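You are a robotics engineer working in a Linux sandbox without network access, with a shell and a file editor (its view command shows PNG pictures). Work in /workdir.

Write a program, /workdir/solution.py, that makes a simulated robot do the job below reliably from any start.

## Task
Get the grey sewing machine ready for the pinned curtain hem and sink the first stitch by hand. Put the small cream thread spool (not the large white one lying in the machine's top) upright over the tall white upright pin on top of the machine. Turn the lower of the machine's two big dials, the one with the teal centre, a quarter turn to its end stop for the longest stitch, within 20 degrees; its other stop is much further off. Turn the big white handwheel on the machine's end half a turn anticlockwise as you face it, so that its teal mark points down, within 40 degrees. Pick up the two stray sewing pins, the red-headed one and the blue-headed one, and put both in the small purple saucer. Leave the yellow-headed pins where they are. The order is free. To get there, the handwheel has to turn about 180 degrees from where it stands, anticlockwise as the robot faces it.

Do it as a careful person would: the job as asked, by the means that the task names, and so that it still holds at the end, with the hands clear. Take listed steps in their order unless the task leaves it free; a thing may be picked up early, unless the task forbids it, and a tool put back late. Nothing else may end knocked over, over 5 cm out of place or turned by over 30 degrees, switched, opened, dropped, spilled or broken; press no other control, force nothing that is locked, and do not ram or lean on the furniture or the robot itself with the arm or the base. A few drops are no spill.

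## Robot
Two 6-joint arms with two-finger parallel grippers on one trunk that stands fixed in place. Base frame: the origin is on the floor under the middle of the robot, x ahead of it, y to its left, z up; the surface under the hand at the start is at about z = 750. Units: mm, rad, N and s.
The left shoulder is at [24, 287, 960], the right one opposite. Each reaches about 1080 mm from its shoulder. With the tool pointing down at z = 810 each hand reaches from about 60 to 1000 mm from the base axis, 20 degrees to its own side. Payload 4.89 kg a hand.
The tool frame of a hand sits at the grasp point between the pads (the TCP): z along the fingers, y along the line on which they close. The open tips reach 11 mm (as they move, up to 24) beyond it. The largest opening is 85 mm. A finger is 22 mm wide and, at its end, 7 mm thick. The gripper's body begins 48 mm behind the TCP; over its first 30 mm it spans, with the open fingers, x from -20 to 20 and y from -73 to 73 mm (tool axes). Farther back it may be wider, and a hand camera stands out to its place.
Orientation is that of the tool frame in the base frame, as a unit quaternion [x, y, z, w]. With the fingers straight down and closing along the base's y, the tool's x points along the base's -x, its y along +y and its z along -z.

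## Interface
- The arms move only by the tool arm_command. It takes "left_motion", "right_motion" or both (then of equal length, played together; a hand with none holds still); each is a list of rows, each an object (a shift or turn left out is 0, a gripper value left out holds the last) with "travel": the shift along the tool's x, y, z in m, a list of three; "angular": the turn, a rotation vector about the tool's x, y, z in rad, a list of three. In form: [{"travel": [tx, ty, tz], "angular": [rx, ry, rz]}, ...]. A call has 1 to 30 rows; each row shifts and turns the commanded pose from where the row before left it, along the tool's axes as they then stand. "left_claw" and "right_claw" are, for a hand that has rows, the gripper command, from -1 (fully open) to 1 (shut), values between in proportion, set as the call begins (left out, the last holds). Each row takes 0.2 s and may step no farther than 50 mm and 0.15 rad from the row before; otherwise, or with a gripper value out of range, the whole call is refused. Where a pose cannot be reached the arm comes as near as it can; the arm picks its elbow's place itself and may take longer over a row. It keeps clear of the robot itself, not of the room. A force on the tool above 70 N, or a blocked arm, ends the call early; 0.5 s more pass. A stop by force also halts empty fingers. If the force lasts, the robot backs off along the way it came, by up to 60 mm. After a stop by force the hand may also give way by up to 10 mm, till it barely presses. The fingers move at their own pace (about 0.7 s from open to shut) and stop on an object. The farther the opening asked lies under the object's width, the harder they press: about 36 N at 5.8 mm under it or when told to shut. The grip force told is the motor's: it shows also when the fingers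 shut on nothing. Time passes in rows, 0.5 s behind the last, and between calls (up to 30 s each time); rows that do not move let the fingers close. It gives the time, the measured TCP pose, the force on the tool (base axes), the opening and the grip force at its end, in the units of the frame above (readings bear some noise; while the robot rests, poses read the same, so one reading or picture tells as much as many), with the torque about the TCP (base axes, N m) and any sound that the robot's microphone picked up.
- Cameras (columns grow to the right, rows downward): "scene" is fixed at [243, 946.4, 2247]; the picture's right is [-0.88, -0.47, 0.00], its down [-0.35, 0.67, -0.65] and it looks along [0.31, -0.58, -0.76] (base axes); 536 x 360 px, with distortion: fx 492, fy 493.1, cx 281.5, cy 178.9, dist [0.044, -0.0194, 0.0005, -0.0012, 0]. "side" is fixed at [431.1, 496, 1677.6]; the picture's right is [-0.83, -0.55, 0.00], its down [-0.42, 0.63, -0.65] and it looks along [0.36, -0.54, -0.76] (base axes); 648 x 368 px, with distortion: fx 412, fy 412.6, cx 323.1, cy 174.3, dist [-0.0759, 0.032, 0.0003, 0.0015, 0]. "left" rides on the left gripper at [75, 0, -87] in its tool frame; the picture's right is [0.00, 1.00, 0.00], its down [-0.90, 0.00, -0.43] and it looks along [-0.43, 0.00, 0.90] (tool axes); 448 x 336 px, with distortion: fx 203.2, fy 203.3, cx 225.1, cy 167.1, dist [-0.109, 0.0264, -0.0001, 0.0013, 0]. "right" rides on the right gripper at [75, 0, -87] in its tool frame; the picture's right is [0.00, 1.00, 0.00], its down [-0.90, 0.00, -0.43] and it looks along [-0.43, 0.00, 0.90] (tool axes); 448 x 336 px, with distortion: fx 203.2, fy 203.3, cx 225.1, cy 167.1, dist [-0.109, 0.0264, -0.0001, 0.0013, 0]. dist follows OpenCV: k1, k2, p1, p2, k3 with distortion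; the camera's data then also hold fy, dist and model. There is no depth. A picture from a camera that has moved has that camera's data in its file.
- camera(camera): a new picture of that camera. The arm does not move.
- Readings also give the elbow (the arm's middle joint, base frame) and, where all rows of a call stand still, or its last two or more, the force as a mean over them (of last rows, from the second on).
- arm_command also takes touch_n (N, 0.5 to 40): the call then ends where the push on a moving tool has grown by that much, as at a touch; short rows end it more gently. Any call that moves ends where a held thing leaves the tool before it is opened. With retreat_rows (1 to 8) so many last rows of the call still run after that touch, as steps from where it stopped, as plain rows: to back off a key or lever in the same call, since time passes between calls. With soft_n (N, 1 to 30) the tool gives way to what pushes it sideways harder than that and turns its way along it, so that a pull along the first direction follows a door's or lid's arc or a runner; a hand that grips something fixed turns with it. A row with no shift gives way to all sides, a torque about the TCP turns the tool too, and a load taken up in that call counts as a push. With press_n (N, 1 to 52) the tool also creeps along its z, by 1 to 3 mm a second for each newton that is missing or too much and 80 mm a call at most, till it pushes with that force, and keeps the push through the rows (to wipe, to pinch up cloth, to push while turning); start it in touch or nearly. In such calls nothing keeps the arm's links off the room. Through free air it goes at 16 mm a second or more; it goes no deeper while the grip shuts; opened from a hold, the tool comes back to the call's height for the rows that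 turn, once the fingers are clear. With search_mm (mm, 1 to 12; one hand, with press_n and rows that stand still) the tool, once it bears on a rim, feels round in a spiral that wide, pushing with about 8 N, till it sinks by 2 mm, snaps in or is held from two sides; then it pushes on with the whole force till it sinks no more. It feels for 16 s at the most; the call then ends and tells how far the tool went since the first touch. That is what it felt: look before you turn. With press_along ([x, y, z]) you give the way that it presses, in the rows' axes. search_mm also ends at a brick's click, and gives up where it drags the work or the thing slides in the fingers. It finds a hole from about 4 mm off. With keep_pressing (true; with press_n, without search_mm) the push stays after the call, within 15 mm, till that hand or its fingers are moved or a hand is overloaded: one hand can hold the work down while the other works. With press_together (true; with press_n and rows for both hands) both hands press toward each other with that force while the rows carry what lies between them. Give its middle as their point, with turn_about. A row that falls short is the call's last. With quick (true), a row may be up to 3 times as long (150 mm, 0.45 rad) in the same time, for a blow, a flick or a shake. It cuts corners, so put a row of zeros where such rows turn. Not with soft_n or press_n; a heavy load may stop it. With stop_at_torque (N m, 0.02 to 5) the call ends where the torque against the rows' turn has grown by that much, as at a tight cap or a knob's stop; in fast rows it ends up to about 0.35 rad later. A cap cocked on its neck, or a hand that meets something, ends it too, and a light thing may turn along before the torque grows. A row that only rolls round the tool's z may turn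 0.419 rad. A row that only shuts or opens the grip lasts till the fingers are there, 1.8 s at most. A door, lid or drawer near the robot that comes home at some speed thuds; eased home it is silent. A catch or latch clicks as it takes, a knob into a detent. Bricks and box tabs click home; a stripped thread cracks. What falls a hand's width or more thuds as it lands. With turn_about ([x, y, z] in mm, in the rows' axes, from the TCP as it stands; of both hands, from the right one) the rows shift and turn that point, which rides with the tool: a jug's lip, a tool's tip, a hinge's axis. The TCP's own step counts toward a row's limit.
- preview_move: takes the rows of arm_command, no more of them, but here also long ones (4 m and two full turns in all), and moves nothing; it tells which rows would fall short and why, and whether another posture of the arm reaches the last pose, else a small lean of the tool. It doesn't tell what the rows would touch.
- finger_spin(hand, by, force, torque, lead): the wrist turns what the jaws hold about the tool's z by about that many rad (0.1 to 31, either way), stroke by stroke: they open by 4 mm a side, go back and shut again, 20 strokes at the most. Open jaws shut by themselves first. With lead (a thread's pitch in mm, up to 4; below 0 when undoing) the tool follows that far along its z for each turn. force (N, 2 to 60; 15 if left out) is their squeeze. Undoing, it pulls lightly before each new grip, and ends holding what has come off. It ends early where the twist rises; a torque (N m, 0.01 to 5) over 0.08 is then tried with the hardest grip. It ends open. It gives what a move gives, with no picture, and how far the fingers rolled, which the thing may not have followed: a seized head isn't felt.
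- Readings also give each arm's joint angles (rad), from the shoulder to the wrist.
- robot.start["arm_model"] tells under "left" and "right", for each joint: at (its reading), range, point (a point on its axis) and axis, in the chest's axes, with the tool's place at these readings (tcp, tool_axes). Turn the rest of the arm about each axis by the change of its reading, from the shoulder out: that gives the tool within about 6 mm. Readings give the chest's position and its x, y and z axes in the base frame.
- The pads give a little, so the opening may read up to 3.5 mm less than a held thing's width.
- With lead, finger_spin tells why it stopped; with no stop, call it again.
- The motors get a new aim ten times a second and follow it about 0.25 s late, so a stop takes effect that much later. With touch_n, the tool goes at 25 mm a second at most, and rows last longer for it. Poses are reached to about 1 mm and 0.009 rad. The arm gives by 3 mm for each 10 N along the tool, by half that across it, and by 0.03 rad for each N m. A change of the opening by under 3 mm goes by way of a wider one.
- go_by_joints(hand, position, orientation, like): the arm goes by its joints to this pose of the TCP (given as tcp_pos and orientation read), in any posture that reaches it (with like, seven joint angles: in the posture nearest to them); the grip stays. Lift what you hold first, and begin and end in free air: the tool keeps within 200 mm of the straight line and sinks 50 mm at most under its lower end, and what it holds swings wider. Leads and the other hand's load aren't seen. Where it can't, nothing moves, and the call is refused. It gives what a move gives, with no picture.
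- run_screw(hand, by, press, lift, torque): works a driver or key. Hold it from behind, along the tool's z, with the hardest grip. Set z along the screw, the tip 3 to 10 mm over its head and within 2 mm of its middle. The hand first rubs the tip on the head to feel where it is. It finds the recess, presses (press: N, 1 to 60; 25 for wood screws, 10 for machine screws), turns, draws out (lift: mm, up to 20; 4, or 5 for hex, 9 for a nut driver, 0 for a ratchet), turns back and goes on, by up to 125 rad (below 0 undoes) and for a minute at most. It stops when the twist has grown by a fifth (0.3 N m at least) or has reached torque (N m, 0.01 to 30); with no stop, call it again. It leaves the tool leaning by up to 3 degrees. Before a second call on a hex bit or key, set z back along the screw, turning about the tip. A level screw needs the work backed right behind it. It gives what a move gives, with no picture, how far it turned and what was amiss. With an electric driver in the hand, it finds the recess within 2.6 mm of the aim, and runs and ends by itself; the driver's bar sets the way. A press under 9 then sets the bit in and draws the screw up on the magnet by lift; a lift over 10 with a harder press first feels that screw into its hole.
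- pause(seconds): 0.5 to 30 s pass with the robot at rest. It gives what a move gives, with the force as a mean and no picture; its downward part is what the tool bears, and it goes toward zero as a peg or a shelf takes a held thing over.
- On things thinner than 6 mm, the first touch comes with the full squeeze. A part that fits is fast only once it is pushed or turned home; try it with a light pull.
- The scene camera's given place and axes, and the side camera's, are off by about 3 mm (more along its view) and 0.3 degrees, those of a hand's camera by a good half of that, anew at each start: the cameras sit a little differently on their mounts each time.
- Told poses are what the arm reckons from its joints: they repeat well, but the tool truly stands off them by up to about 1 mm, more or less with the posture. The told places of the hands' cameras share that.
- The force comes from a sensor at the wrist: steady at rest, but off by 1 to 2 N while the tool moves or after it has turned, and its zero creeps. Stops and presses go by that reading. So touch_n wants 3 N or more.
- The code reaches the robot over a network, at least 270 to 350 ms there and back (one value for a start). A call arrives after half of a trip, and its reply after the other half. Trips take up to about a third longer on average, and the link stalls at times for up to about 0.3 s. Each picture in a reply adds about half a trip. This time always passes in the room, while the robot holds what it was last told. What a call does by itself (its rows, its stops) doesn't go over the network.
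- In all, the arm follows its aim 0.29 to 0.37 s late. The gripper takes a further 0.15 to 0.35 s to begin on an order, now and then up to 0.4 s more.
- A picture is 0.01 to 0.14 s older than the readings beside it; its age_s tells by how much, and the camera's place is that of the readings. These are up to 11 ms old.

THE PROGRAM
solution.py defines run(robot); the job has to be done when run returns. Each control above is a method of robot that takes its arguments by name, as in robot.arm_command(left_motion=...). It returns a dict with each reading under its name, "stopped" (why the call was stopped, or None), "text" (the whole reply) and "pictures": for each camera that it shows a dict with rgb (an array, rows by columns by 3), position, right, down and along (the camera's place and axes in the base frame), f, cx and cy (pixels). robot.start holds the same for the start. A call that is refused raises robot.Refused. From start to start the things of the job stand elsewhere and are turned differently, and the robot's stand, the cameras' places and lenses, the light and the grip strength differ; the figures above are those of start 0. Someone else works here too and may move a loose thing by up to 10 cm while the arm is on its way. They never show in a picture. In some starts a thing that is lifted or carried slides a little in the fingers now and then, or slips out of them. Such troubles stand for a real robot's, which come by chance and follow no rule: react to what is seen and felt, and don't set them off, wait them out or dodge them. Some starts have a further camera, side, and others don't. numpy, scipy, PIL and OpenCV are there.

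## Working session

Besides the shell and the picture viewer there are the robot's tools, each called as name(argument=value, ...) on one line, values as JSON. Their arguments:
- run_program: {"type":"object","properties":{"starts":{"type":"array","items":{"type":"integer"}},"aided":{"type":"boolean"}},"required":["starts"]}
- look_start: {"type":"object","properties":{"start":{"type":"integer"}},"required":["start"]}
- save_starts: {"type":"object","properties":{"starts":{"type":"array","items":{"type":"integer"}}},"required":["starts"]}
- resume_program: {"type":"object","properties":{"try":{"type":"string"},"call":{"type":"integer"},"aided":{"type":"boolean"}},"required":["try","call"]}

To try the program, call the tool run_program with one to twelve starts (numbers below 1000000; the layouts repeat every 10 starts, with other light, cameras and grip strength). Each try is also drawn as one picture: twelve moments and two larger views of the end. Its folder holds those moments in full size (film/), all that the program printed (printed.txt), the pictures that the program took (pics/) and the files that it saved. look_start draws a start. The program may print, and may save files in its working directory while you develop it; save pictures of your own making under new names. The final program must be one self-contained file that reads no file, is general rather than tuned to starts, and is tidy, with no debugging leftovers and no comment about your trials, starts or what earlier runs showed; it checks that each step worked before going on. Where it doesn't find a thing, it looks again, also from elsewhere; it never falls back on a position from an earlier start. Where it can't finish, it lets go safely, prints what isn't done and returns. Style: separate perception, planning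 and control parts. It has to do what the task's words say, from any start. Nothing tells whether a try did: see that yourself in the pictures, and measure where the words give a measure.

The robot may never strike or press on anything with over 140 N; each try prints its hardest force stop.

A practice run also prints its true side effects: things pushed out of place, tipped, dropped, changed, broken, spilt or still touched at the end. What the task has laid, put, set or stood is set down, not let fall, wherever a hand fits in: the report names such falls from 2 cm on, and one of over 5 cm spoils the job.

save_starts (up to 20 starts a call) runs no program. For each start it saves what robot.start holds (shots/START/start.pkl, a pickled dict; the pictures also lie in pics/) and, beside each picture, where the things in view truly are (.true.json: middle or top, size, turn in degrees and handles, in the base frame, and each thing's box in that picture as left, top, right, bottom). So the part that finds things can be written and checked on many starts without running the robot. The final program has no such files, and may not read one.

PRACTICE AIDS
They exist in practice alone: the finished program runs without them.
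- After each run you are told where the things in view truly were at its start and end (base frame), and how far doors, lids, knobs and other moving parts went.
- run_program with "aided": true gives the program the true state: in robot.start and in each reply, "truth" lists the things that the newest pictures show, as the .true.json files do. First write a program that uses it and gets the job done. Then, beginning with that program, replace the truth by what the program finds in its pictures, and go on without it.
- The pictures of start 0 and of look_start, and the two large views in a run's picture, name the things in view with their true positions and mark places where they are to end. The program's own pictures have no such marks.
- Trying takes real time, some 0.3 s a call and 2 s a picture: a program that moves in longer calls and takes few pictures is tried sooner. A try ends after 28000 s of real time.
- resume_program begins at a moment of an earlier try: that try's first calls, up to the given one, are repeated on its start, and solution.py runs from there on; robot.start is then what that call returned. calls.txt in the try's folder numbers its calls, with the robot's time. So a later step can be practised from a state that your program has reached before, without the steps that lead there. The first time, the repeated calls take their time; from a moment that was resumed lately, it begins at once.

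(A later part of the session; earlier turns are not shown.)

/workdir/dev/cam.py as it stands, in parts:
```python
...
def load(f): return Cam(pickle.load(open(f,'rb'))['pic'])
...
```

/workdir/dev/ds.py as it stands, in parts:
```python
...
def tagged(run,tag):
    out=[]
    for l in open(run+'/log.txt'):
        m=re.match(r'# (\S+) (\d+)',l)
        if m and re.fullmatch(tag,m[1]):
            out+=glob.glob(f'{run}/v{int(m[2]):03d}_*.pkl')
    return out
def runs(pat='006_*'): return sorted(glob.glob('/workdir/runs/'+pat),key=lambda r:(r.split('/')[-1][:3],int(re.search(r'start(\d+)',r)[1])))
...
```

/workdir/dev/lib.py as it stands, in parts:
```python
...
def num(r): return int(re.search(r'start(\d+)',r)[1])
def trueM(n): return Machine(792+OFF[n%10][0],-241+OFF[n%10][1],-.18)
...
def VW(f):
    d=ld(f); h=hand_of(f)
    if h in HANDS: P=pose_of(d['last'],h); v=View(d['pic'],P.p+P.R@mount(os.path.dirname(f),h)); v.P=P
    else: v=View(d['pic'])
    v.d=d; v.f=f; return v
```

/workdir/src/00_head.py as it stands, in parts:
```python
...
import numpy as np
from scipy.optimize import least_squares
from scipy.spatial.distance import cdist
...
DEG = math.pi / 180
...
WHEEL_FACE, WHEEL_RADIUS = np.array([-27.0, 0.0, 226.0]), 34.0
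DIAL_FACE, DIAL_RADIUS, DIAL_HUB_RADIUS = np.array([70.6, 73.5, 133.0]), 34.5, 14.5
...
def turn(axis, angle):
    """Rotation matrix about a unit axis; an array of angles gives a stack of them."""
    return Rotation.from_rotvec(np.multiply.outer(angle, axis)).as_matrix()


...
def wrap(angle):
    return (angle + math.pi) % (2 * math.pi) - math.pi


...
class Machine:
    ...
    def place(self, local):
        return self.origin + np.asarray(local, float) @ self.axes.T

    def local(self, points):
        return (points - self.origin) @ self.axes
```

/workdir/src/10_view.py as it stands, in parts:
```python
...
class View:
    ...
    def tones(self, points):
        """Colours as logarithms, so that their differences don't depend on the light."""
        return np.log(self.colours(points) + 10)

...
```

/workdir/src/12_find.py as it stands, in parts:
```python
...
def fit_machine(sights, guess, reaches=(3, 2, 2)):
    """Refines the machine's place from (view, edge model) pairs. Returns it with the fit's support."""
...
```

```bash
cd /workdir && cat src/20_kin.py && cat src/25_plan.py && cat src/30_ctl.py
```

```text
# ======================================================================================
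# Planning
# ======================================================================================

DOWN = np.diag([-1.0, 1.0, -1.0])

Option = namedtuple("Option", "cost poses")


def tip_reach(width):
    """How far the fingertips stand beyond the TCP; they swing on 57.5 mm links."""
    return math.sqrt(57.5 ** 2 - (width / 2 - 5.5) ** 2) - 33.0


def leaning(azimuth, tilt, roll=0.0):
    """Tool axes, tilted from straight down toward an azimuth; at roll 0 the camera is behind."""
    return turn(Z, azimuth) @ turn(Y, -tilt) @ DOWN @ turn(Z, roll)


def viewing(target, azimuth, dip, distance, roll=0.0):
    """The pose from which the hand's camera looks at target."""
    R = turn(heading(azimuth, dip), roll) @ leaning(azimuth, math.pi / 2 - dip - CAMERA_PITCH)
    return Pose(target - distance * heading(azimuth, dip) - R @ CAMERA_AT, R)


def between(a, b, step=15.0, twist=0.06):
    """Poses along the straight way from a to b, without a."""
    spin = Rotation.from_matrix(a.R.T @ b.R).as_rotvec()
    n = max(1, math.ceil(np.linalg.norm(b.p - a.p) / step), math.ceil(np.linalg.norm(spin) / twist))
    parts = np.arange(1, n + 1) / n
    turns = Rotation.from_rotvec(np.outer(parts, spin)).as_matrix()
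    return [Pose(a.p + t * (b.p - a.p), a.R @ R) for t, R in zip(parts, turns)]


def hand_balls(width):
    """Balls (x, y, z, radius in the tool frame) that cover the hand; the fingers' come first."""
    tip, half = tip_reach(width), width / 2
    finger = [(6.5, half + 3.5, tip - 4.5, 4.5), (-6.5, half + 3.5, tip - 4.5, 4.5), (0, half + 5, tip - 16, 10),
              (0, half + 7, tip - 31, 12), (0, half + 14, tip - 50, 19), (0, 0.4 * half + 38, -58, 21), (0, 40, -80, 21)]
    body = [(0, 0, -85, 36), (0, 0, -112, 43), (0, 0, -145, 44), (0, 0, -180, 44), (0, 0, -215, 44), (0, 0, -255, 44),
            (-42, 0, -102, 28), (55, 0, -113, 20), (81, 10, -100, 23), (81, -10, -100, 23)]
    return np.array([(x, side * y, z, r) for x, y, z, r in finger for side in (1, -1)] + body, float)


class Arm:
    """Kinematics of one arm, elbow up. The left arm is reckoned as the mirror image of the right."""
    UPPER, FORE, SIDE, WRIST, HAND = 425.0, 392.0, 134.0, 100.0, 242.0

    def __init__(self, hand, start):
        model = start["arm_model"][hand]
        self.mirror = np.array([1.0, -1.0 if hand == "left" else 1.0, 1.0])
        self.base = np.add(start["chest position"], model["point"][0])
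        self.low, self.high = (np.delete(model["range"], 2, axis=0) + [0.12, -0.12]).T
        self.low[2], self.high[2] = 0.25, 2.6
        self.low[4], self.high[4] = 0.35, 2.65

    def joints(self, poses):
        """Joint angles for each pose; NaN where it is out of reach."""
        p = (np.array([pose.p for pose in poses]) - self.base) * self.mirror
        R = np.array([pose.R for pose in poses]) * np.outer(self.mirror, self.mirror)
        wrist = p - self.HAND * R[:, :, 2]
        radius = np.hypot(wrist[:, 0], wrist[:, 1])
        with np.errstate(invalid="ignore"):
            pan = np.arctan2(wrist[:, 1], wrist[:, 0]) - np.arcsin(np.minimum(self.SIDE / radius, 1))
            R = turn(Z, -pan) @ R
            swing = np.arccos(np.clip(R[:, 1, 2], -1, 1))
            pitch = np.arctan2(-R[:, 0, 2], -R[:, 2, 2])
            out = np.sqrt(radius ** 2 - self.SIDE ** 2) - self.WRIST * np.cos(pitch)
            up = wrist[:, 2] + self.WRIST * np.sin(pitch)
            elbow = np.arccos((out ** 2 + up ** 2 - self.UPPER ** 2 - self.FORE ** 2) / (2 * self.UPPER * self.FORE))
        lift = np.arctan2(out, up) - np.arctan2(self.FORE * np.sin(elbow), self.UPPER + self.FORE * np.cos(elbow))
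        rest = (turn(Y, pitch) @ turn(X, math.pi / 2 - swing) @ DOWN).transpose(0, 2, 1) @ R
        q = np.column_stack([pan, lift, elbow, lift + elbow - pitch, swing, np.arctan2(rest[:, 1, 0], rest[:, 0, 0])])
        q[~np.all((q >= self.low) & (q <= self.high), axis=1)] = np.nan
        return q

    def _chain(self, q):
        """Elbow, wrist joint, wrist centre and the arm plane's normal (mirrored, from the base), and the tool axes."""
        pan = turn(Z, q[:, 0])
        pitch = pan @ turn(Y, q[:, 1] + q[:, 2] - q[:, 3])
        elbow = self.UPPER * (pan @ turn(Y, q[:, 1]))[:, :, 2]
        knuckle = elbow + self.FORE * (pan @ turn(Y, q[:, 1] + q[:, 2]))[:, :, 2]
        wrist = knuckle + self.SIDE * pan[:, :, 1] + self.WRIST * pitch[:, :, 0]
        return elbow, knuckle, wrist, pan[:, :, 1], pitch @ turn(X, math.pi / 2 - q[:, 4]) @ DOWN @ turn(Z, q[:, 5])

    def poses(self, q):
        _, _, wrist, _, R = self._chain(np.atleast_2d(q))
        p = self.base + (wrist + self.HAND * R[:, :, 2]) * self.mirror
        return [Pose(*pose) for pose in zip(p, R * np.outer(self.mirror, self.mirror))]

    def balls(self, q, width):
        """Centres (posture by ball by 3) and radii of balls that cover the hand, then the arm's links."""
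        elbow, knuckle, wrist, side, R = self._chain(np.atleast_2d(q))
        hand = hand_balls(width)
        centres = [(wrist + self.HAND * R[:, :, 2])[:, None] + np.einsum("nij,kj->nki", R, hand[:, :3])]
        radii = [hand[:, 3]]
        for a, b, radius, count in ((knuckle + 134 * side, wrist, 46, 4), (knuckle - 28 * side, knuckle + 95 * side, 50, 4),
                                    (elbow + 7 * side, knuckle + 7 * side, 42, 14), (elbow + 20 * side, elbow + 150 * side, 62, 4),
                                    (138 * side, elbow + 138 * side, 55, 9)):
            centres.append(a[:, None] + np.linspace(0, 1, count)[:, None] * (b - a)[:, None])
            radii.append(np.full(count, radius))
        return self.base + np.concatenate(centres, axis=1) * self.mirror, np.concatenate(radii)

    def strain(self, q):
        """A cost for postures with a joint near its limit or a far-turned wrist."""
        to_limit = np.minimum(q - self.low, self.high - q).min(axis=-1)
        return 50 * np.maximum(0, 0.15 - to_limit) + np.abs(q[..., 5]) + np.abs(q[..., 4] - math.pi / 2)


def box_distance(points, low, high):
    outside = np.maximum(np.asarray(low) - points, points - np.asarray(high))
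    return np.linalg.norm(np.maximum(outside, 0), axis=-1) + np.minimum(outside.max(axis=-1), 0)


class Room:
    """What one arm has to keep clear of: table, machine, the things behind it, loose things and the other arm."""
    MACHINE = {"bed": ((0, -62, 0), (328, 93, 85)), "body": ((0, -62, 0), (332, 54, 286)),
               "wheel": ((-28, -34, 192), (0, 34, 260)), "dial": ((36, 54, 98), (105, 81, 168)),
               "upper dial": ((36, 54, 202), (89, 74, 254)), "winder": ((5, -5, 286), (95, 28, 307)),
               "large spool": ((75, -58, 286), (285, 28, 307)), "post": ((33, -39, 286), (41, -31, 346)),
               "plug": ((-110, -60, 0), (0, -10, 50)), "hem": ((185, 54, 0), (380, 170, 85)),
               "levers": ((180, 54, 200), (330, 72, 270))}
    SPOOL_ON_POST = {"post": ((22, -50, 286), (52, -20, 346))}
    # The monitor and the dress forms stand in a row behind the machine, square to the table.
    BACKDROP_TURN = 10.3 * DEG
    BACKDROP = (((-432, -290, 0), (20, -150, 427)), ((-325, -290, 0), (-90, -95, 25)), ((20, -600, 0), (400, -190, 480)))
    FINGERS, HAND = 14, 24

    def __init__(self, arm, machine, other_balls, loose=(), spool_placed=False, touching=None):
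        self.arm, self.machine, self.other = arm, machine, other_balls
        self.loose = list(loose)
        self.boxes = {**self.MACHINE, **(self.SPOOL_ON_POST if spool_placed else {})}
        self.boxes.pop(touching, None)

    def gaps(self, q, width):
        """Free space around each ball of the arm, posture by ball."""
        centres, radii = self.arm.balls(q, width)
        gap = centres[..., 2] - TABLE
        gap[:, self.FINGERS:] -= 20
        if self.machine is not None:
            local = self.machine.local(centres)
            square = local @ turn(Z, self.BACKDROP_TURN)
            for points, boxes in ((local, self.boxes.values()), (square, self.BACKDROP)):
                for low, high in boxes:
                    gap = np.minimum(gap, box_distance(points, low, high))
        for centre, radius in self.loose:
            gap = np.minimum(gap, np.linalg.norm(centres - centre, axis=-1) - radius)
        others, other_radii = self.other
        apart = cdist(centres.reshape(-1, 3), others[0]) - other_radii - 25
        gap = np.minimum(gap, apart.min(axis=1).reshape(gap.shape))
        camera, forearm = slice(self.HAND - 2, self.HAND), slice(self.HAND + 4, self.HAND + 22)
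        own = np.linalg.norm(centres[:, camera, None] - centres[:, None, forearm], axis=-1) - radii[forearm]
        gap[:, camera] = np.minimum(gap[:, camera], own.min(axis=2))
        return gap - radii

    def slack(self, poses, width, finger_gap=2.0):
        """By how much a run of poses keeps more than the needed distance; -inf if the arm can't follow it."""
        q = self.arm.joints(poses)
        if np.isnan(q).any() or np.abs(np.diff(q, axis=0)).max(initial=0) > 1.2:
            return -math.inf
        gap = self.gaps(q, width).min(axis=0)
        return min(gap[:self.FINGERS].min() - finger_gap, gap[self.FINGERS:self.HAND].min() - 8, gap[self.HAND:].min() - 20)

    def choose(self, options, width, finger_gap=2.0):
        """The cheapest Option that the arm can follow, or None; tight spots and strained postures cost extra."""
        q = self.arm.joints([pose for option in options for pose in option.poses]).reshape(len(options), -1, 6)
        costs = np.array([option.cost for option in options]) + self.arm.strain(q).max(axis=1)
        best = None
        for index in np.argsort(costs):
            if np.isnan(costs[index]) or (best is not None and costs[index] >= best.cost):
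                break
            slack = self.slack(options[index].poses, width, finger_gap)
            cost = costs[index] + 0.5 * max(0.0, 12 - slack)
            if slack >= 0 and (best is None or cost < best.cost):
                best = Option(cost, options[index].poses)
        return best

    def route(self, start, goal, width, margin=28.0):
        """A list of postures whose straight joins keep clear of the room, or None."""
        ends = self.gaps(np.array([start, goal]), width)

        def free(a, b):
            q = np.linspace(a, b, 2 + int(np.abs(b - a).max() / 0.03))
            need = np.full((len(q), ends.shape[1]), margin)
            for end, gap in zip((start, goal), ends):
                need = np.minimum(need, gap - 3 + 40 * np.abs(q - end)[:, :3].max(axis=1, keepdims=True))
            return bool(np.all(self.gaps(q, width) >= need))

        if free(start, goal):
            return [start, goal]
        random = np.random.default_rng(0)

        def near(centre, spread):
            q = centre + spread * (random.normal(size=6) * [0.6, 0.6, 0.8, 0.8, 0.6, 0] - [0, 0.8, 0, 0, 0, 0])
            return np.clip(q, self.arm.low, self.arm.high)

        exits, entries = [start], [goal]
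        for spread in np.linspace(0.1, 0.7, 150):
            part = random.uniform(0, 0.5)
            a, b = near(start + part * (goal - start), spread), near(goal + part * (start - goal), spread)
            if free(start, a):
                exits.append(a)
                for entry in [goal] + entries[:0:-1][:4]:
                    if free(a, entry):
                        return [start, a, entry, goal]
            if free(b, goal):
                entries.append(b)
                for way_out in [start] + exits[:0:-1][:4]:
                    if free(way_out, b):
                        return [start, way_out, b, goal]
        return None


def in_hand(pose, thing):
    """A spool or pin, restated in the tool frame."""
    return type(thing)(pose.R.T @ (thing[0] - pose.p), pose.R.T @ thing[1])


def in_room(pose, thing):
    return type(thing)(pose.p + pose.R @ thing[0], pose.R @ thing[1])


def view_options(target, azimuth, dip, distance, leeway=45):
    """Camera poses on target, the cheaper the nearer to the wished one (angles in degrees)."""
    steps = [step for step in (0, -10, 10, -20, 20, -32, 32, -45, 45) if abs(step) <= leeway]
    return [Option(0.5 * abs(aside) + abs(lower) + 0.2 * back,
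                   [viewing(target, (azimuth + aside) * DEG, (dip + lower) * DEG, distance + back)])
            for aside, lower, back in itertools.product(steps, steps, (0, 40, 90)) if 0 <= dip + lower <= 90]


def knob_grip(face, outward, tilt, clock, depth):
    """Grip across a knob's rim that reaches depth behind its face.

    The hand leans off the knob's axis by tilt, toward the clock angle (clockwise from the top).
    """
    z, y = -math.cos(tilt) * outward - math.sin(tilt) * Z, np.cross(outward, Z)
    tip = tip_reach(2 * DIAL_RADIUS)
    out = (tip - 4.5) * math.cos(tilt) + 6.5 * math.sin(tilt) + 4.5 - depth
    pose = Pose(face + out * outward + (tip - 9) * math.sin(tilt) * Z, np.column_stack([np.cross(y, z), y, z]))
    return swung(pose, face, -outward, clock)


def plan_strokes(room, face, outward, depth, angle):
    """How to turn a knob clockwise by angle in the fewest strokes: (tilt, first clock angle, stroke), or None."""
    clocks, plans = np.arange(-180, 181, 3) * DEG, []
    for tilt in np.array([0, 8, 15, 22, 30, 35, 40, 45, 52, 60]) * DEG:
        grips = [knob_grip(face, outward, tilt, clock, depth) for clock in clocks]
        usable = [room.slack([grip, shifted(grip, 30 * outward)], 80.0) >= 0 for grip in grips]
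        for good, run in itertools.groupby(zip(usable, clocks), key=lambda pair: pair[0]):
            run = [clock for _, clock in run]
            span = run[-1] - run[0]
            if good and span > 4 * DEG:
                strokes = math.ceil(abs(angle) / span)
                stroke, spare = angle / strokes, span - abs(angle) / strokes
                reserve = min(spare / 2, 15 * DEG)
                middle = np.clip(-stroke / 2, run[0] + abs(stroke) / 2 + reserve, run[-1] - abs(stroke) / 2 - reserve)
                plans.append((strokes + 0.5 * tilt - 15 * min(reserve, 5 * DEG), tilt, middle - stroke / 2, stroke))
    return min(plans)[1:] if plans else None


def spool_grips(spool, tilt):
    """Ways (above, on it, lifted) to take the spool so that the tool leans by tilt once the spool is upright."""
    if spool.axis[2] > 0.7:
        turns = [(0.0, leaning(azimuth * DEG, tilt)) for azimuth in range(-90, 91, 5)]
    else:
        toward_foot = math.atan2(-spool.axis[1], -spool.axis[0])
        turns = [(0.0, leaning(toward_foot, math.pi / 2 - abs(tilt), math.pi if tilt > 0 else 0.0))]
    options = []
    for cost, R in turns:
        grip = Pose(spool.centre + 4 * spool.axis - 9 * R[:, 2], R)
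        lowest = grip.p[2] + tip_reach(2 * SPOOL_RADIUS) * R[2, 2] - 11 * abs(R[2, 0])
        grip = shifted(grip, max(0.0, TABLE + 4 - lowest) * Z)
        options.append(Option(cost, [shifted(grip, -70 * R[:, 2]), grip, shifted(grip, -50 * R[:, 2])]))
    return options


def spool_settings(held, foot, rise):
    """Ways (above, down, withdrawn) to stand the held spool upright on foot."""
    upright = Rotation.align_vectors([Z, Y], [held.axis, Y], weights=[np.inf, 1])[0].as_matrix()
    options = []
    for azimuth in range(-180, 180, 5):
        R = turn(Z, azimuth * DEG) @ upright
        down = Pose(foot + SPOOL_HEIGHT / 2 * Z - R @ held.centre, R)
        options.append(Option(0.0, [shifted(down, rise * Z), down, shifted(down, -65 * R[:, 2])]))
    return options


def pin_grips(pin):
    """Ways (above, on the table) to pinch a pin's head between the very fingertips."""
    options, along = [], math.atan2(pin.shaft[1], pin.shaft[0])
    for flip, skew, tilt in itertools.product((0, 180), (0, -15, 15, -30, 30, -45, 45), range(-40, 41, 5)):
        R = leaning(along + (flip + skew) * DEG, tilt * DEG)
        # The head goes to the pad's low corner, or, with a level pad, to the side where the shaft leaves it.
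        inset = min(6.0, 0.75 / math.tan(abs(tilt) * DEG) - 0.75 * math.tan(abs(tilt) * DEG)) if tilt else 6.0
        side = np.sign(tilt) if tilt else np.sign(pin.shaft @ R[:, 0])
        corner = pin.head - PIN_HEAD_RADIUS * Z + side * inset * unit(R[:, 0] * [1, 1, 0])
        grip = Pose(corner - R @ [11 * side, 0, tip_reach(10.0)], R)
        options.append(Option(abs(tilt) + 0.25 * abs(skew) + flip / 60, [shifted(grip, -45 * R[:, 2]), grip]))
    return options


def pin_releases(held, saucer):
    """Ways (above, low in the saucer) to let a held pin go over the saucer's middle."""
    options, point = [], held.head + PIN_LENGTH * held.shaft
    ends = np.array([[11, 0, tip_reach(10.0)], [-11, 0, tip_reach(10.0)], point])
    for azimuth, tilt in itertools.product(range(-180, 180, 15), range(-50, 51, 5)):
        R = leaning(azimuth * DEG, tilt * DEG)
        p = saucer - R @ (0.6 * held.head + 0.4 * point)
        p[2] = TABLE + 10 - (ends @ R.T)[:, 2].min()
        fall = (p + R @ (held.head + point) / 2)[2] - TABLE - 5
        options.append(Option(fall + 0.1 * abs(tilt), [Pose(p - 45 * R[:, 2], R), Pose(p, R)]))
    return options


# ======================================================================================
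# Control
# ======================================================================================

class Trouble(Exception):
    """A step could not go on as planned."""


class Body:
    """Moves the arms, works the grippers and takes pictures."""

    def __init__(self, robot):
        self.robot, self.reading = robot, robot.start
        self.arms = {hand: Arm(hand, robot.start) for hand in HANDS}
        self.aim = {hand: self.pose(hand) for hand in HANDS}

    def pose(self, hand):
        return Pose(np.array(self.reading[hand + "_tcp_pos"], float),
                    Rotation.from_quat(self.reading[hand + "_orientation"]).as_matrix())

    def joints(self, hand):
        return np.delete(self.reading[hand + "_joint angles"], 2)

    def width(self, hand):
        return float(np.clip(self.reading[hand + "_width"], 0, OPEN))

    def force(self, hand):
        return np.array(self.reading[hand + "_force"], float)

    def look(self, camera):
        return View(self.robot.camera(camera=camera)["pictures"][camera])

    def follow(self, hand, poses, width=None, **options):
        """Plays one row for each pose. Returns why the motion ended early, or None."""
        if width is not None:
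            options[hand + "_claw"] = float(np.clip(1 - 2 * width / OPEN, -1, 1))
        for first in range(0, len(poses), 30):
            rows, aim = [], self.aim[hand]
            for pose in poses[first:first + 30]:
                rows.append({"travel": (aim.R.T @ (pose.p - aim.p) / 1000).tolist(),
                             "angular": Rotation.from_matrix(aim.R.T @ pose.R).as_rotvec().tolist()})
                aim = pose
            self.reading = self.robot.arm_command(**{hand + "_motion": rows}, **options)
            stopped = self.reading["stopped"]
            gave_way = stopped or "press_n" in options or "soft_n" in options
            self.aim[hand] = self.pose(hand) if gave_way else aim
            if stopped:
                return stopped
        return None

    def line(self, hand, goal, speed=100.0, width=None, **options):
        """Moves straight to goal at about speed mm/s."""
        return self.follow(hand, between(self.aim[hand], goal, 0.2 * speed, 0.1), width, **options)

    def grip(self, hand, width):
        self.follow(hand, [self.aim[hand]], width)

    def along(self, hand, route, speed=170.0, width=None):
        """Moves through a list of postures."""
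        arm, poses = self.arms[hand], []
        self.aim[hand] = self.pose(hand)
        for a, b in zip(route, route[1:]):
            fine = arm.poses(np.linspace(a, b, 21))
            shift = max(np.linalg.norm(g.p - f.p) for f, g in zip(fine, fine[1:]))
            spin = max(Rotation.from_matrix(f.R.T @ g.R).magnitude() for f, g in zip(fine, fine[1:]))
            count = math.ceil(max(20 * shift / (0.2 * speed), 20 * spin / 0.125, np.abs(b - a).max() / 0.14))
            poses += arm.poses(np.linspace(a, b, count + 1))[1:]
        return self.follow(hand, poses, width)
```

```bash
cd /workdir && cat dev/e5.py && cat dev/dbg.py && cat dev/lib.py && cat dev/ds.py
```

```text
def run(robot):
    robot=Spy(robot); b=Body(robot); T=robot.truth
    M=Machine(*T['handwheel']['pivot'][:2],-.18)
    rng=np.random.default_rng(int(b.pose('left').p[0]*10))
    def room(h,**k):
        o='left' if h=='right' else 'right'
        return Room(b.arms[h],M,b.arms[o].balls(b.joints(o),85),**k)
    def see(h,tag,target,az,dip,d,**k):
        o=room(h,**k).choose(view_options(target,az,dip,d),85,15)
        travel(b,M,h,o.poses[0],width=85,**k); log('#',tag,robot.n+1); b.look(h)
    def look(h,tag): log('#',tag,robot.n+1); b.look(h)
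    def bearing(h,p): d=p-b.arms[h].base; return math.atan2(d[1],d[0])/DEG
    travel(b,M,'right',PARK)
    see('left','overview',M.place([40,30,190]),-45,25,330)
    pins={}
    for u,v in[(0,260),(-30,460)]:
        t=M.place([u,v,0]); see('left','survey',t,bearing('left',t),75,240)
    travel(b,M,'left',PARK); look('scene','scene')
    h='right'
    for k in range(2):
        c=np.array(T['thread spool']['centre'])
        see(h,'spooltop',c+20*Z,bearing(h,c),60,170)
        if np.linalg.norm(c-T['thread spool']['centre'])<3: break
    seat=np.array(T['upright spool pin']['top'])
    for k in range(3):
        S=Spool(np.array(T['thread spool']['centre']),Z)
        for tilt in(30,35,38):
            g=room(h).choose(spool_grips(S,tilt*DEG),60)
            if g: break
        if not g: break
        travel(b,M,h,g.poses[0],width=70); look(h,'spoolpre')
        if np.linalg.norm(S.centre-T['thread spool']['centre'])<3: break
    if g:
      try:
        b.line(h,g.poses[1],60); b.grip(h,0); held=in_hand(b.pose(h),S)
        assert not b.line(h,g.poses[2]); look(h,'lifted')
        o=room(h,touching='post').choose(spool_settings(held,seat,72),50)
        w=shifted(o.poses[0],130*M.v+10*Z-60*M.u)
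        if np.isnan(b.arms[h].joints([w])).any(): log('q',b.arms[h].joints(o.poses).round(2).tolist(),b.arms[h].low,b.arms[h].high); w=o.poses[0]
        travel(b,M,h,w); assert not b.line(h,o.poses[0]); look(h,'hover')
        b.aim[h]=b.pose(h)
        e=heading(rng.uniform(0,6.28))*rng.choice([1,1.5,2,3]); log('offset',e.round(1),np.linalg.norm(e))
        b.line(h,shifted(o.poses[1],61*Z+e)); look(h,'hover2')
        b.line(h,shifted(o.poses[1],-3*Z+e),20,touch_n=4)
        if b.pose(h).p[2]>o.poses[1].p[2]+10:
            log('stuck',b.pose(h).p-o.poses[1].p)
            b.follow(h,[b.aim[h]]*3,press_n=6,search_mm=5,press_along=(-b.aim[h].R.T@Z).tolist()); log('after',b.pose(h).p-o.poses[1].p)
        b.grip(h,50); b.line(h,o.poses[2]); look(h,'placed')
      except AssertionError as e:
        import traceback; log('LOST',e,traceback.format_exc()[-300:]); robot.pause(seconds=3); look(h,'lost'); look('scene','lost')
    travel(b,M,h,PARK,width=85,spool_placed=True)
    h='left'
    see(h,'dial',M.place(DIAL_FACE),-70,20,190)
    see(h,'wheel',M.place(WHEEL_FACE),-20,10,190)
    for u,v in[(0,260),(-30,460),(-130,340),(80,390)]:
        t=M.place([u,v,0]); see('left','survey2',t,bearing('left',t),70,190)
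        for t in robot.pins: pins[t['yaw']]=t
        if len(pins)>=2: break
    log('pins',[(t['centre'],t['yaw']) for t in pins.values()])
    def PIN(t): s=-heading(t['yaw']*DEG); return Pin(np.array([*t['centre'][:2],752])-18.5*s,s)
    for t in list(pins.values())[:2]:
      try:
        c=np.array(T['small saucer']['centre']); see(h,'saucer',c,bearing(h,c),65,170)
        see(h,'pintop',PIN(t).head,bearing(h,PIN(t).head),65,160)
        for k in range(3):
            g=room(h).choose(pin_grips(PIN(t)),20,-3); assert g,'reach'
            travel(b,M,h,g.poses[0],width=18); look(h,'pinpre')
            t2=min(robot.pins or [t],key=lambda a:np.linalg.norm(np.subtract(a['centre'],t['centre'])))
            if t2['centre']==t['centre']: break
            t=t2
        log('tilt',math.acos(-g.poses[0].R[2,2])/DEG,'cost',g.cost)
        b.aim[h]=b.pose(h)
        b.line(h,shifted(g.poses[1],5*Z)); b.line(h,shifted(g.poses[1],-4*Z),5,touch_n=3)
        log('touch',(b.pose(h).p-g.poses[1].p).round(1))
        b.line(h,shifted(b.aim[h],0.3*Z)); b.grip(h,0); held=in_hand(b.pose(h),PIN(t))
        assert not b.line(h,g.poses[0],60)
        o=room(h).choose(pin_releases(held,np.array(T['small saucer']['centre'])),20)
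        travel(b,M,h,o.poses[0]); look(h,'oversaucer')
        o=room(h).choose(pin_releases(held,np.array(T['small saucer']['centre'])),20)
        assert not b.line(h,o.poses[1],25,touch_n=3); b.grip(h,14); b.line(h,o.poses[0])
      except AssertionError as e:
        log('LOST',e); look(h,'lost'); b.line(h,shifted(b.pose(h),-40*b.pose(h).R[:,2]))
    c=np.array(T['small saucer']['centre']); see(h,'saucer',c,bearing(h,c),65,170)
import pickle as _pk, time as _time
class View:
    def __init__(s,p): pass
LOG=open('log.txt','w',buffering=1)
def log(*a): print(*a,file=LOG)
class Spy:
    def __init__(s,robot):
        s.r=robot; s.start=robot.start; s.Refused=robot.Refused; s.truth={}; s.pins=[]; s.n=0; s.note(robot.start); s.all={0:robot.start.get('truth')}
    def note(s,r):
        for t in r.get('truth') or []: s.truth[t['name']]=t
        if r.get('pictures'): s.pins=[t for t in r.get('truth') or [] if t['name']=='loose pin' and np.hypot(*(np.subtract(t['centre'],s.truth['handwheel']['pivot'])[:2]-[-97,556]))>52]
    def camera(s,camera):
        r=s.r.camera(camera=camera); s.n+=1; s.note(r)
        _pk.dump({'pic':r['pictures'][camera],'truth':r.get('truth'),'last':getattr(s,'last',None)},open(f'v{s.n:03d}_{camera}.pkl','wb'))
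        log(s.n,'camera',camera,[(t['name'][-5:],t.get('centre'),t.get('yaw'),t.get('tilt')) for t in r.get('truth') or [] if t['name'] in('small saucer','thread spool') or t in s.pins])
        return r
    def __getattr__(s,name):
        def f(**k):
            r=getattr(s.r,name)(**k); s.n+=1; s.note(r); s.last={a:b for a,b in r.items() if a!='pictures'}
            h='right' if 'right_motion' in k or k.get('hand')=='right' else 'left'
            extra=[l for l in r['text'].split('\n') if not l.startswith(('left','right','chest','clock'))]
            log(s.n,r.get('clock'),h,len(k.get(h+'_motion',[])),{a:(round(b,2) if isinstance(b,float) else b) for a,b in k.items() if 'motion' not in a},r.get(h+'_tcp_pos'),'F',r.get(h+'_force'),'T',r.get(h+'_torque'),'w',r.get(h+'_width'),r.get(h+'_gripper_force'),(r['stopped'] or '').split(';')[0][15:],[e for e in extra if not e.startswith('stopped')] or '')
            return r
        return f
PARK=np.array([-0.05,-0.45,1.45,1.0,1.57,0])
def travel(b,M,h,goal,width=None,**k):
    o='left' if h=='right' else 'right'
    room=Room(b.arms[h],M,b.arms[o].balls(b.joints(o),85),**k)
    q=goal if isinstance(goal,np.ndarray) else b.arms[h].joints([goal])[0]
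    assert not np.isnan(q).any()
    rt=room.route(b.joints(h),q,max(b.width(h),width or 0))
    st=b.along(h,rt,width=width)
    log('   route',len(rt),'err',(b.pose(h).p-b.aim[h].p).round(1),Rotation.from_matrix(b.pose(h).R@b.aim[h].R.T).as_rotvec().round(4))
    assert not st,st
def knob_pose(face,n,t,c,flip,depth,w=69):
    side=np.cross(Z,n)
    d=math.cos(t)*n+math.sin(t)*Z
    z=-d; y=-side*flip; R=np.column_stack([np.cross(y,z),y,z])
    low=(tip_reach(w)-4.5)*math.cos(t)+6.5*math.sin(t)+4.5
    corner=(tip_reach(w)-9)
    p=face+n*(low-depth)+Z*corner*math.sin(t)
    return swung(Pose(p,R),face,-n,c)
import sys,glob,types
sys.path.insert(0,'/workdir/dev')
from ds import *
for _f in sorted(glob.glob('/workdir/src/*.py')): exec(compile(open(_f).read(),_f,'exec'))
def pose_of(r,h): return Pose(np.array(r[h+'_tcp_pos'],float),Rotation.from_quat(r[h+'_orientation']).as_matrix())
def hand_of(f): return f[:-4].split('_')[-1]
def truth(d,name): return [t for t in d['truth'] or [] if t['name']==name]
OFF={0:(0,0),1:(-100,-100),2:(-50,-50),3:(0,0),4:(0,0),5:(0,0),6:(0,0),7:(50,0),8:(-50,-50),9:(0,-50)}
def num(r): return int(re.search(r'start(\d+)',r)[1])
def trueM(n): return Machine(792+OFF[n%10][0],-241+OFF[n%10][1],-.18)
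def draw(view,pts,sc=4,pad=15,gamma=.8,col=(255,0,0),box=None):
    rgb=view.rgb; uv=view.project(np.concatenate([np.reshape(p,(-1,3)) for p in pts]))
    lo=np.maximum(uv.min(0)-pad,0).astype(int); hi=(uv.max(0)+pad).astype(int)
    if box is not None: lo,hi=np.array(box[:2]),np.array(box[2:])
    im=cv2.resize((255*(rgb[lo[1]:hi[1],lo[0]:hi[0]]/255)**gamma).astype(np.uint8),None,fx=sc,fy=sc,interpolation=cv2.INTER_CUBIC)
    for u in uv: cv2.circle(im,tuple(np.round((u-lo+.5)*sc-.5).astype(int).tolist()),1,col,-1)
    return im
_mounts={}
def mount(run,h):
    k=(run,h)
    if k not in _mounts:
        ms=[]
        for f in sorted(glob.glob(f'{run}/v*_{h}.pkl')):
            d=ld(f)
            if d['last'] and d['last'][h+'_width']>84:
                m=find_mount(d['pic'],pose_of(d['last'],h))
                if m is not None: ms.append(m)
            if len(ms)>=2: break
        _mounts[k]=np.mean(ms,0) if ms else CAMERA_AT
    return _mounts[k]
def VW(f):
    d=ld(f); h=hand_of(f)
    if h in HANDS: P=pose_of(d['last'],h); v=View(d['pic'],P.p+P.R@mount(os.path.dirname(f),h)); v.P=P
    else: v=View(d['pic'])
    v.d=d; v.f=f; return v
import glob,re,pickle,os,sys,numpy as np,cv2
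def tagged(run,tag):
    out=[]
    for l in open(run+'/log.txt'):
        m=re.match(r'# (\S+) (\d+)',l)
        if m and re.fullmatch(tag,m[1]):
            out+=glob.glob(f'{run}/v{int(m[2]):03d}_*.pkl')
    return out
def runs(pat='006_*'): return sorted(glob.glob('/workdir/runs/'+pat),key=lambda r:(r.split('/')[-1][:3],int(re.search(r'start(\d+)',r)[1])))
def ld(f): return pickle.load(open(f,'rb'))
def tile(ims,cols):
    H=max(i.shape[0] for i in ims); W=max(i.shape[1] for i in ims)
    c=np.zeros(((len(ims)+cols-1)//cols*H,cols*W,3),np.uint8)
    for k,i in enumerate(ims):
        if i.ndim==2: i=np.dstack([i]*3)
        c[k//cols*H:k//cols*H+i.shape[0],k%cols*W:k%cols*W+i.shape[1]]=i
    return c
def save(f,ims,cols): cv2.imwrite(f,tile(ims,cols)[:,:,::-1])
if __name__=='__main__':
    pat,tag,k,sc,cols=sys.argv[1:6]
    ims=[]
    for r in runs(pat):
        for f in eval(f'tagged(r,tag)[{k}]'):
            im=cv2.resize(ld(f)['pic']['rgb'],None,fx=float(sc),fy=float(sc),interpolation=cv2.INTER_AREA if float(sc)<1 else cv2.INTER_CUBIC)
            cv2.putText(im,r.split('/')[-1]+' '+f.split('/')[-1][:4],(2,12),0,.4,(255,255,0),1); ims.append(im)
    save('/workdir/tmp/z.png',ims,int(cols))
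```

```bash
cd /workdir && python3 dev/ds.py '006_*' dial ':' 1 4 && cp tmp/z.png tmp/z1.png; python3 dev/ds.py '006_*' wheel ':' 1 4 && cp tmp/z.png tmp/z2.png; python3 - <<'E'
import json,glob
t=json.load(open(sorted(glob.glob('/workdir/shots/0/pics/*side*.true.json'))[0]))
print(type(t)); 
for a in (t if isinstance(t,list) else t.get('things',t)): print(json.dumps(a)[:420])
E
```

```text
<class 'dict'>
{"name": "thread spool", "centre": [826.0, 1.0, 778.0], "size": [29.0, 29.0, 56.0], "yaw": 138.0, "tilt": 0, "foot_top_z": [750.0, 806.0], "box": [296, 204, 308, 225]}
{"name": "upright spool pin", "top": [822.0, -282.0, 1038.0], "size": [30.0, 30.0], "yaw": 170.0}
{"name": "stitch length dial", "centre": [873.0, -191.0, 883.0], "handles": [[874.0, -189.0, 883.0]], "moves": "turns", "axis": [-0.18, -0.98, 0.0], "pivot": [871.0, -201.0, 883.0], "now": 150.0, "shut_open": [0.0, 240.0], "box": [316, 124, 340, 150]}
{"name": "handwheel", "centre": [778.0, -239.0, 976.0], "handles": [[777.0, -238.0, 976.0]], "moves": "turns", "axis": [-0.98, 0.18, 0.0], "pivot": [792.0, -241.0, 976.0], "now": 0.0, "shut_open": [0.0, 360.0], "box": [356, 101, 381, 129]}
{"name": "small saucer", "centre": [727.0, 45.0, 757.0], "size": [76.0, 74.0, 14.0], "yaw": 98.0, "tilt": 0, "foot_top_z": [750.0, 764.0], "box": [309, 235, 339, 261]}
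{"name": "monitor", "centre": [585.0, -430.0, 962.0], "size": [180.0, 442.0, 425.0], "yaw": 90.0, "tilt": 0, "foot_top_z": [750.0, 1175.0], "box": [385, 12, 494, 187]}
```

View /workdir/tmp/z1.png

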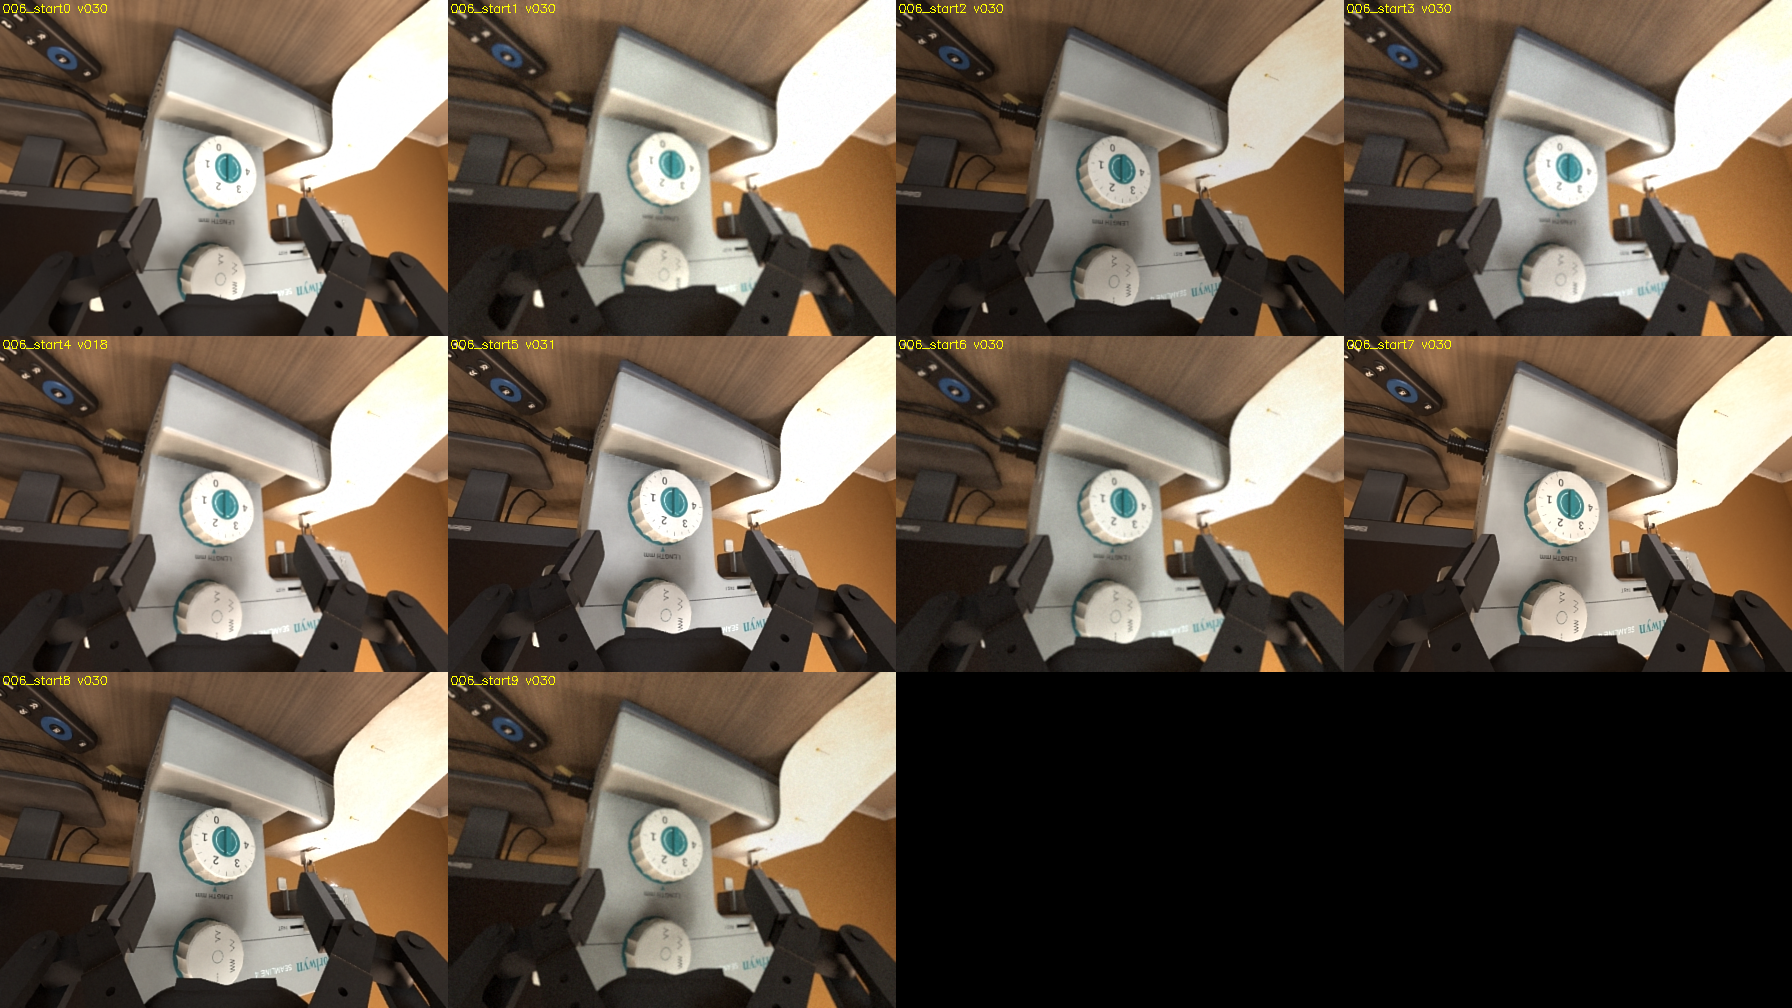

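View /workdir/tmp/z2.png

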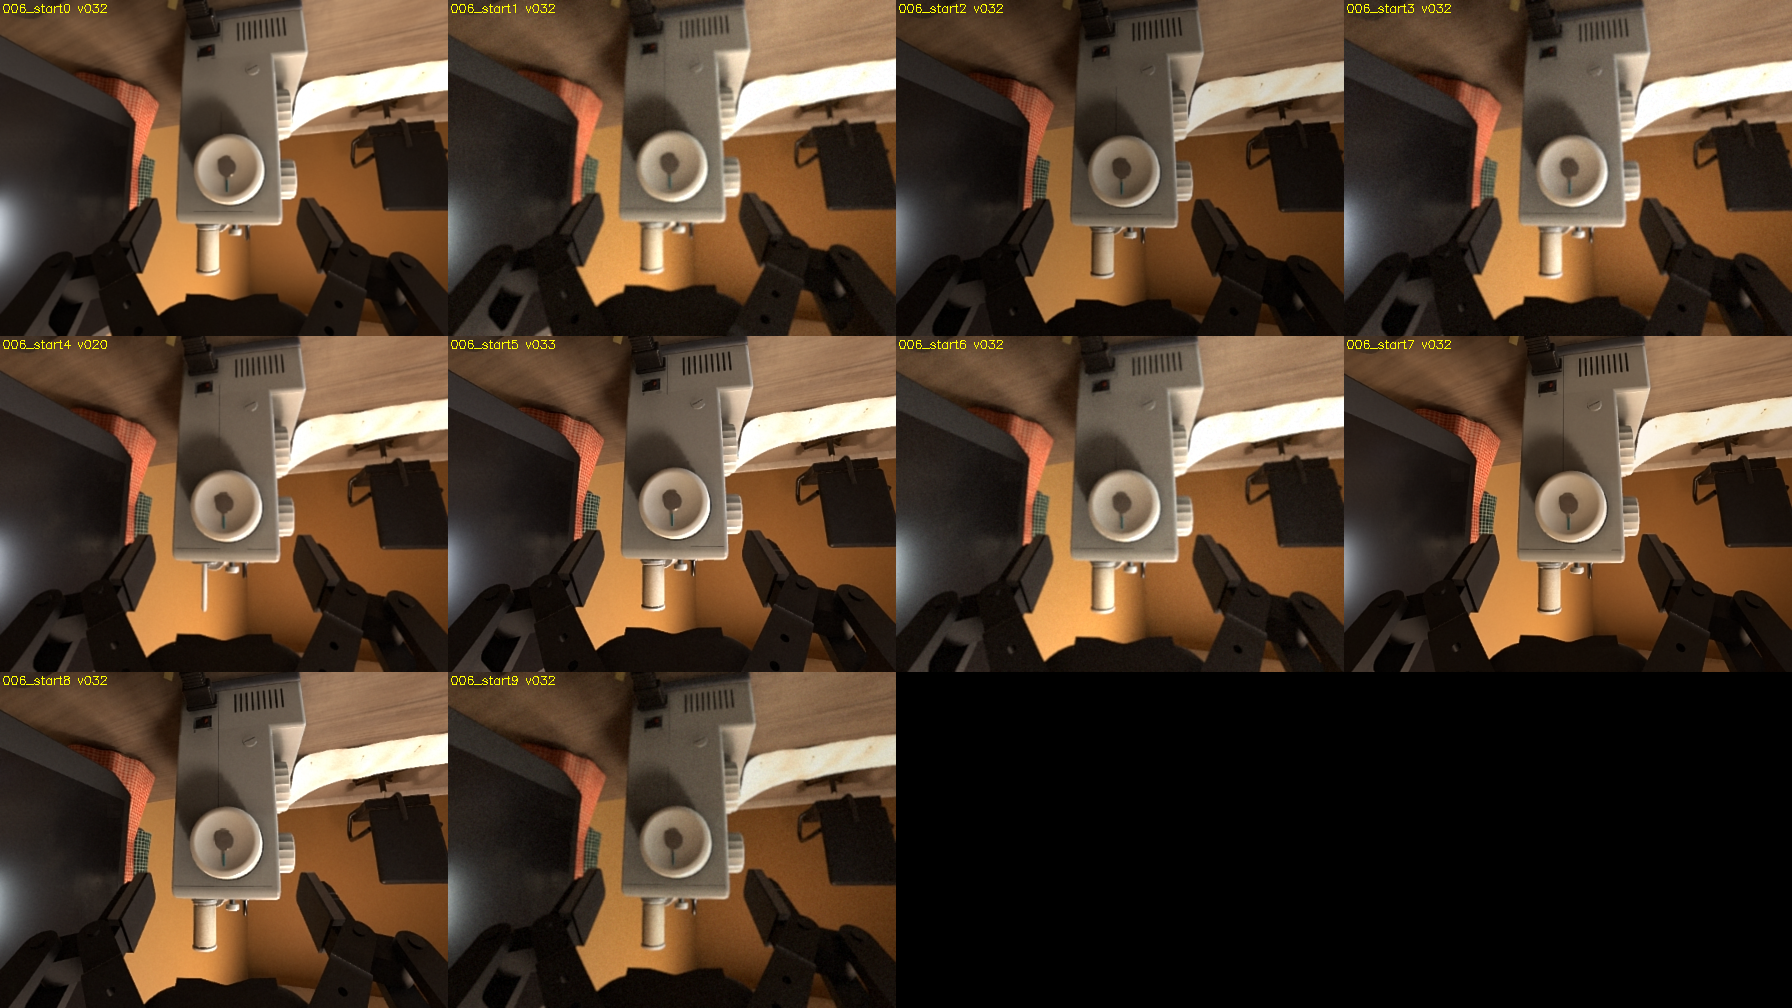

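```bash
cd /workdir && cat > src/13_read.py <<'E'
def clock_face(face, outward, radii):
    """Points on a knob's face by clock angle (whole degrees, clockwise from the top) and radius."""
    return face + (turn(-outward, np.arange(360) * DEG) @ Z)[:, None] * np.asarray(radii)[:, None]


def read_dial(view, machine):
    """Clock angle of the dial's last numeral, or None. Five numerals stand 60 degrees apart; the sixth place is blank."""
    light = view.tones(clock_face(machine.place(DIAL_FACE), machine.v, np.arange(20, 26.1))).mean(axis=(1, 2))
    ink = gaussian_filter1d(light, 16, mode="wrap") - gaussian_filter1d(light, 5, mode="wrap")
    places = np.array([np.roll(ink, -60 * k) for k in range(6)])
    match = np.nan_to_num(places[:5].min(axis=0) + places[:5].mean(axis=0) - np.maximum(places[5], 0))
    return wrap(match.argmax() * DEG), match.max(), np.roll(match,-match.argmax())[30:-30].max()


def read_wheel(view, machine):
    """Clock angle of the teal mark in the handwheel's hollow face, or None."""
    teal = view.tones(clock_face(machine.place(WHEEL_FACE + 4 * X), -machine.u, np.arange(14, 22.1))).mean(axis=1) @ [-1, 0.3, 0.3]
    match = np.nan_to_num(gaussian_filter1d(teal, 3, mode="wrap") - gaussian_filter1d(teal, 15, mode="wrap"))
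    return wrap(match.argmax() * DEG), match.max(), np.roll(match,-match.argmax())[30:-30].max()


E
sed -i 's/from scipy.optimize import least_squares/from scipy.ndimage import gaussian_filter1d/' src/00_head.py
cat > tmp/a.py <<'E'
import sys; sys.path.insert(0,'/workdir/dev')
from lib import *
for r in runs():
    M=trueM(num(r))
    v=VW(tagged(r,'dial')[0]); w=VW(tagged(r,'wheel')[0])
    Md,s=fit_machine([(v,dial_edges)],M); Mw,sw=fit_machine([(w,wheel_edges)],M)
    a=read_dial(v,Md); b=read_wheel(w,Mw); c=read_wheel(w,M)
    print(num(r),'dial %.2f %.0f %.3f %.3f'%(s,a[0]/DEG,a[1],a[2]),'wheel %.2f %.0f %.3f %.3f | %.0f %.3f'%(sw,b[0]/DEG,b[1],b[2],c[0]/DEG,c[1]), (M.local(Mw.place(WHEEL_FACE))-WHEEL_FACE).round(1),(M.local(Md.place(DIAL_FACE))-DIAL_FACE).round(1))
E
python3 tmp/a.py; python3 dev/ds.py '006_*' 'lifted|hover|hover2|placed' ':' 1 4; python3 -c "
import cv2; im=cv2.imread('/workdir/tmp/z.png'); cv2.imwrite('/workdir/tmp/z.png',im[:336*3])"
```

```text
0 dial 1.00 -89 0.119 0.033 wheel 1.00 5 0.196 0.006 | 3 0.201 [1.4 0.4 0.2] [ 0.9 -0.5  0.5]
1 dial 0.99 -90 0.101 0.025 wheel 0.92 14 0.143 0.013 | 8 0.152 [2.8 1.7 0.1] [-1.3 -0.7  0. ]
2 dial 0.97 -90 0.163 0.048 wheel 0.79 10 0.216 0.012 | 4 0.227 [ 9.7  0.  -0. ] [ 0.6 -1.9  0.7]
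3 dial 0.97 -90 0.120 0.036 wheel 0.87 14 0.166 0.015 | 5 0.181 [10.7  1.3  0. ] [ 1.  -1.3  0.6]
4 dial 1.00 -89 0.135 0.034 wheel 0.96 6 0.205 0.008 | 5 0.211 [ 1.5 -0.1  0.2] [ 0.1 -1.   0.5]
5 dial 1.00 -90 0.173 0.042 wheel 0.92 5 0.227 0.004 | 5 0.230 [ 1.3 -0.4  0.2] [ 0.  -0.9  0.4]
6 dial 1.00 -89 0.140 0.040 wheel 1.00 6 0.167 0.006 | 2 0.171 [1.6 0.8 0.1] [ 0.8 -0.4  0.6]
7 dial 1.00 -90 0.168 0.050 wheel 0.96 4 0.223 0.006 | 4 0.225 [ 6.8 -1.2  0.3] [ 0.6 -1.   0.6]
8 dial 0.97 -90 0.156 0.056 wheel 0.75 11 0.222 0.014 | 5 0.234 [10.2 -0.3  0. ] [ 1.  -2.3  0.7]
9 dial 0.97 -89 0.138 0.043 wheel 0.71 9 0.153 0.013 | 3 0.162 [9. 0. 0.] [ 1.  -1.4  0.7]
```

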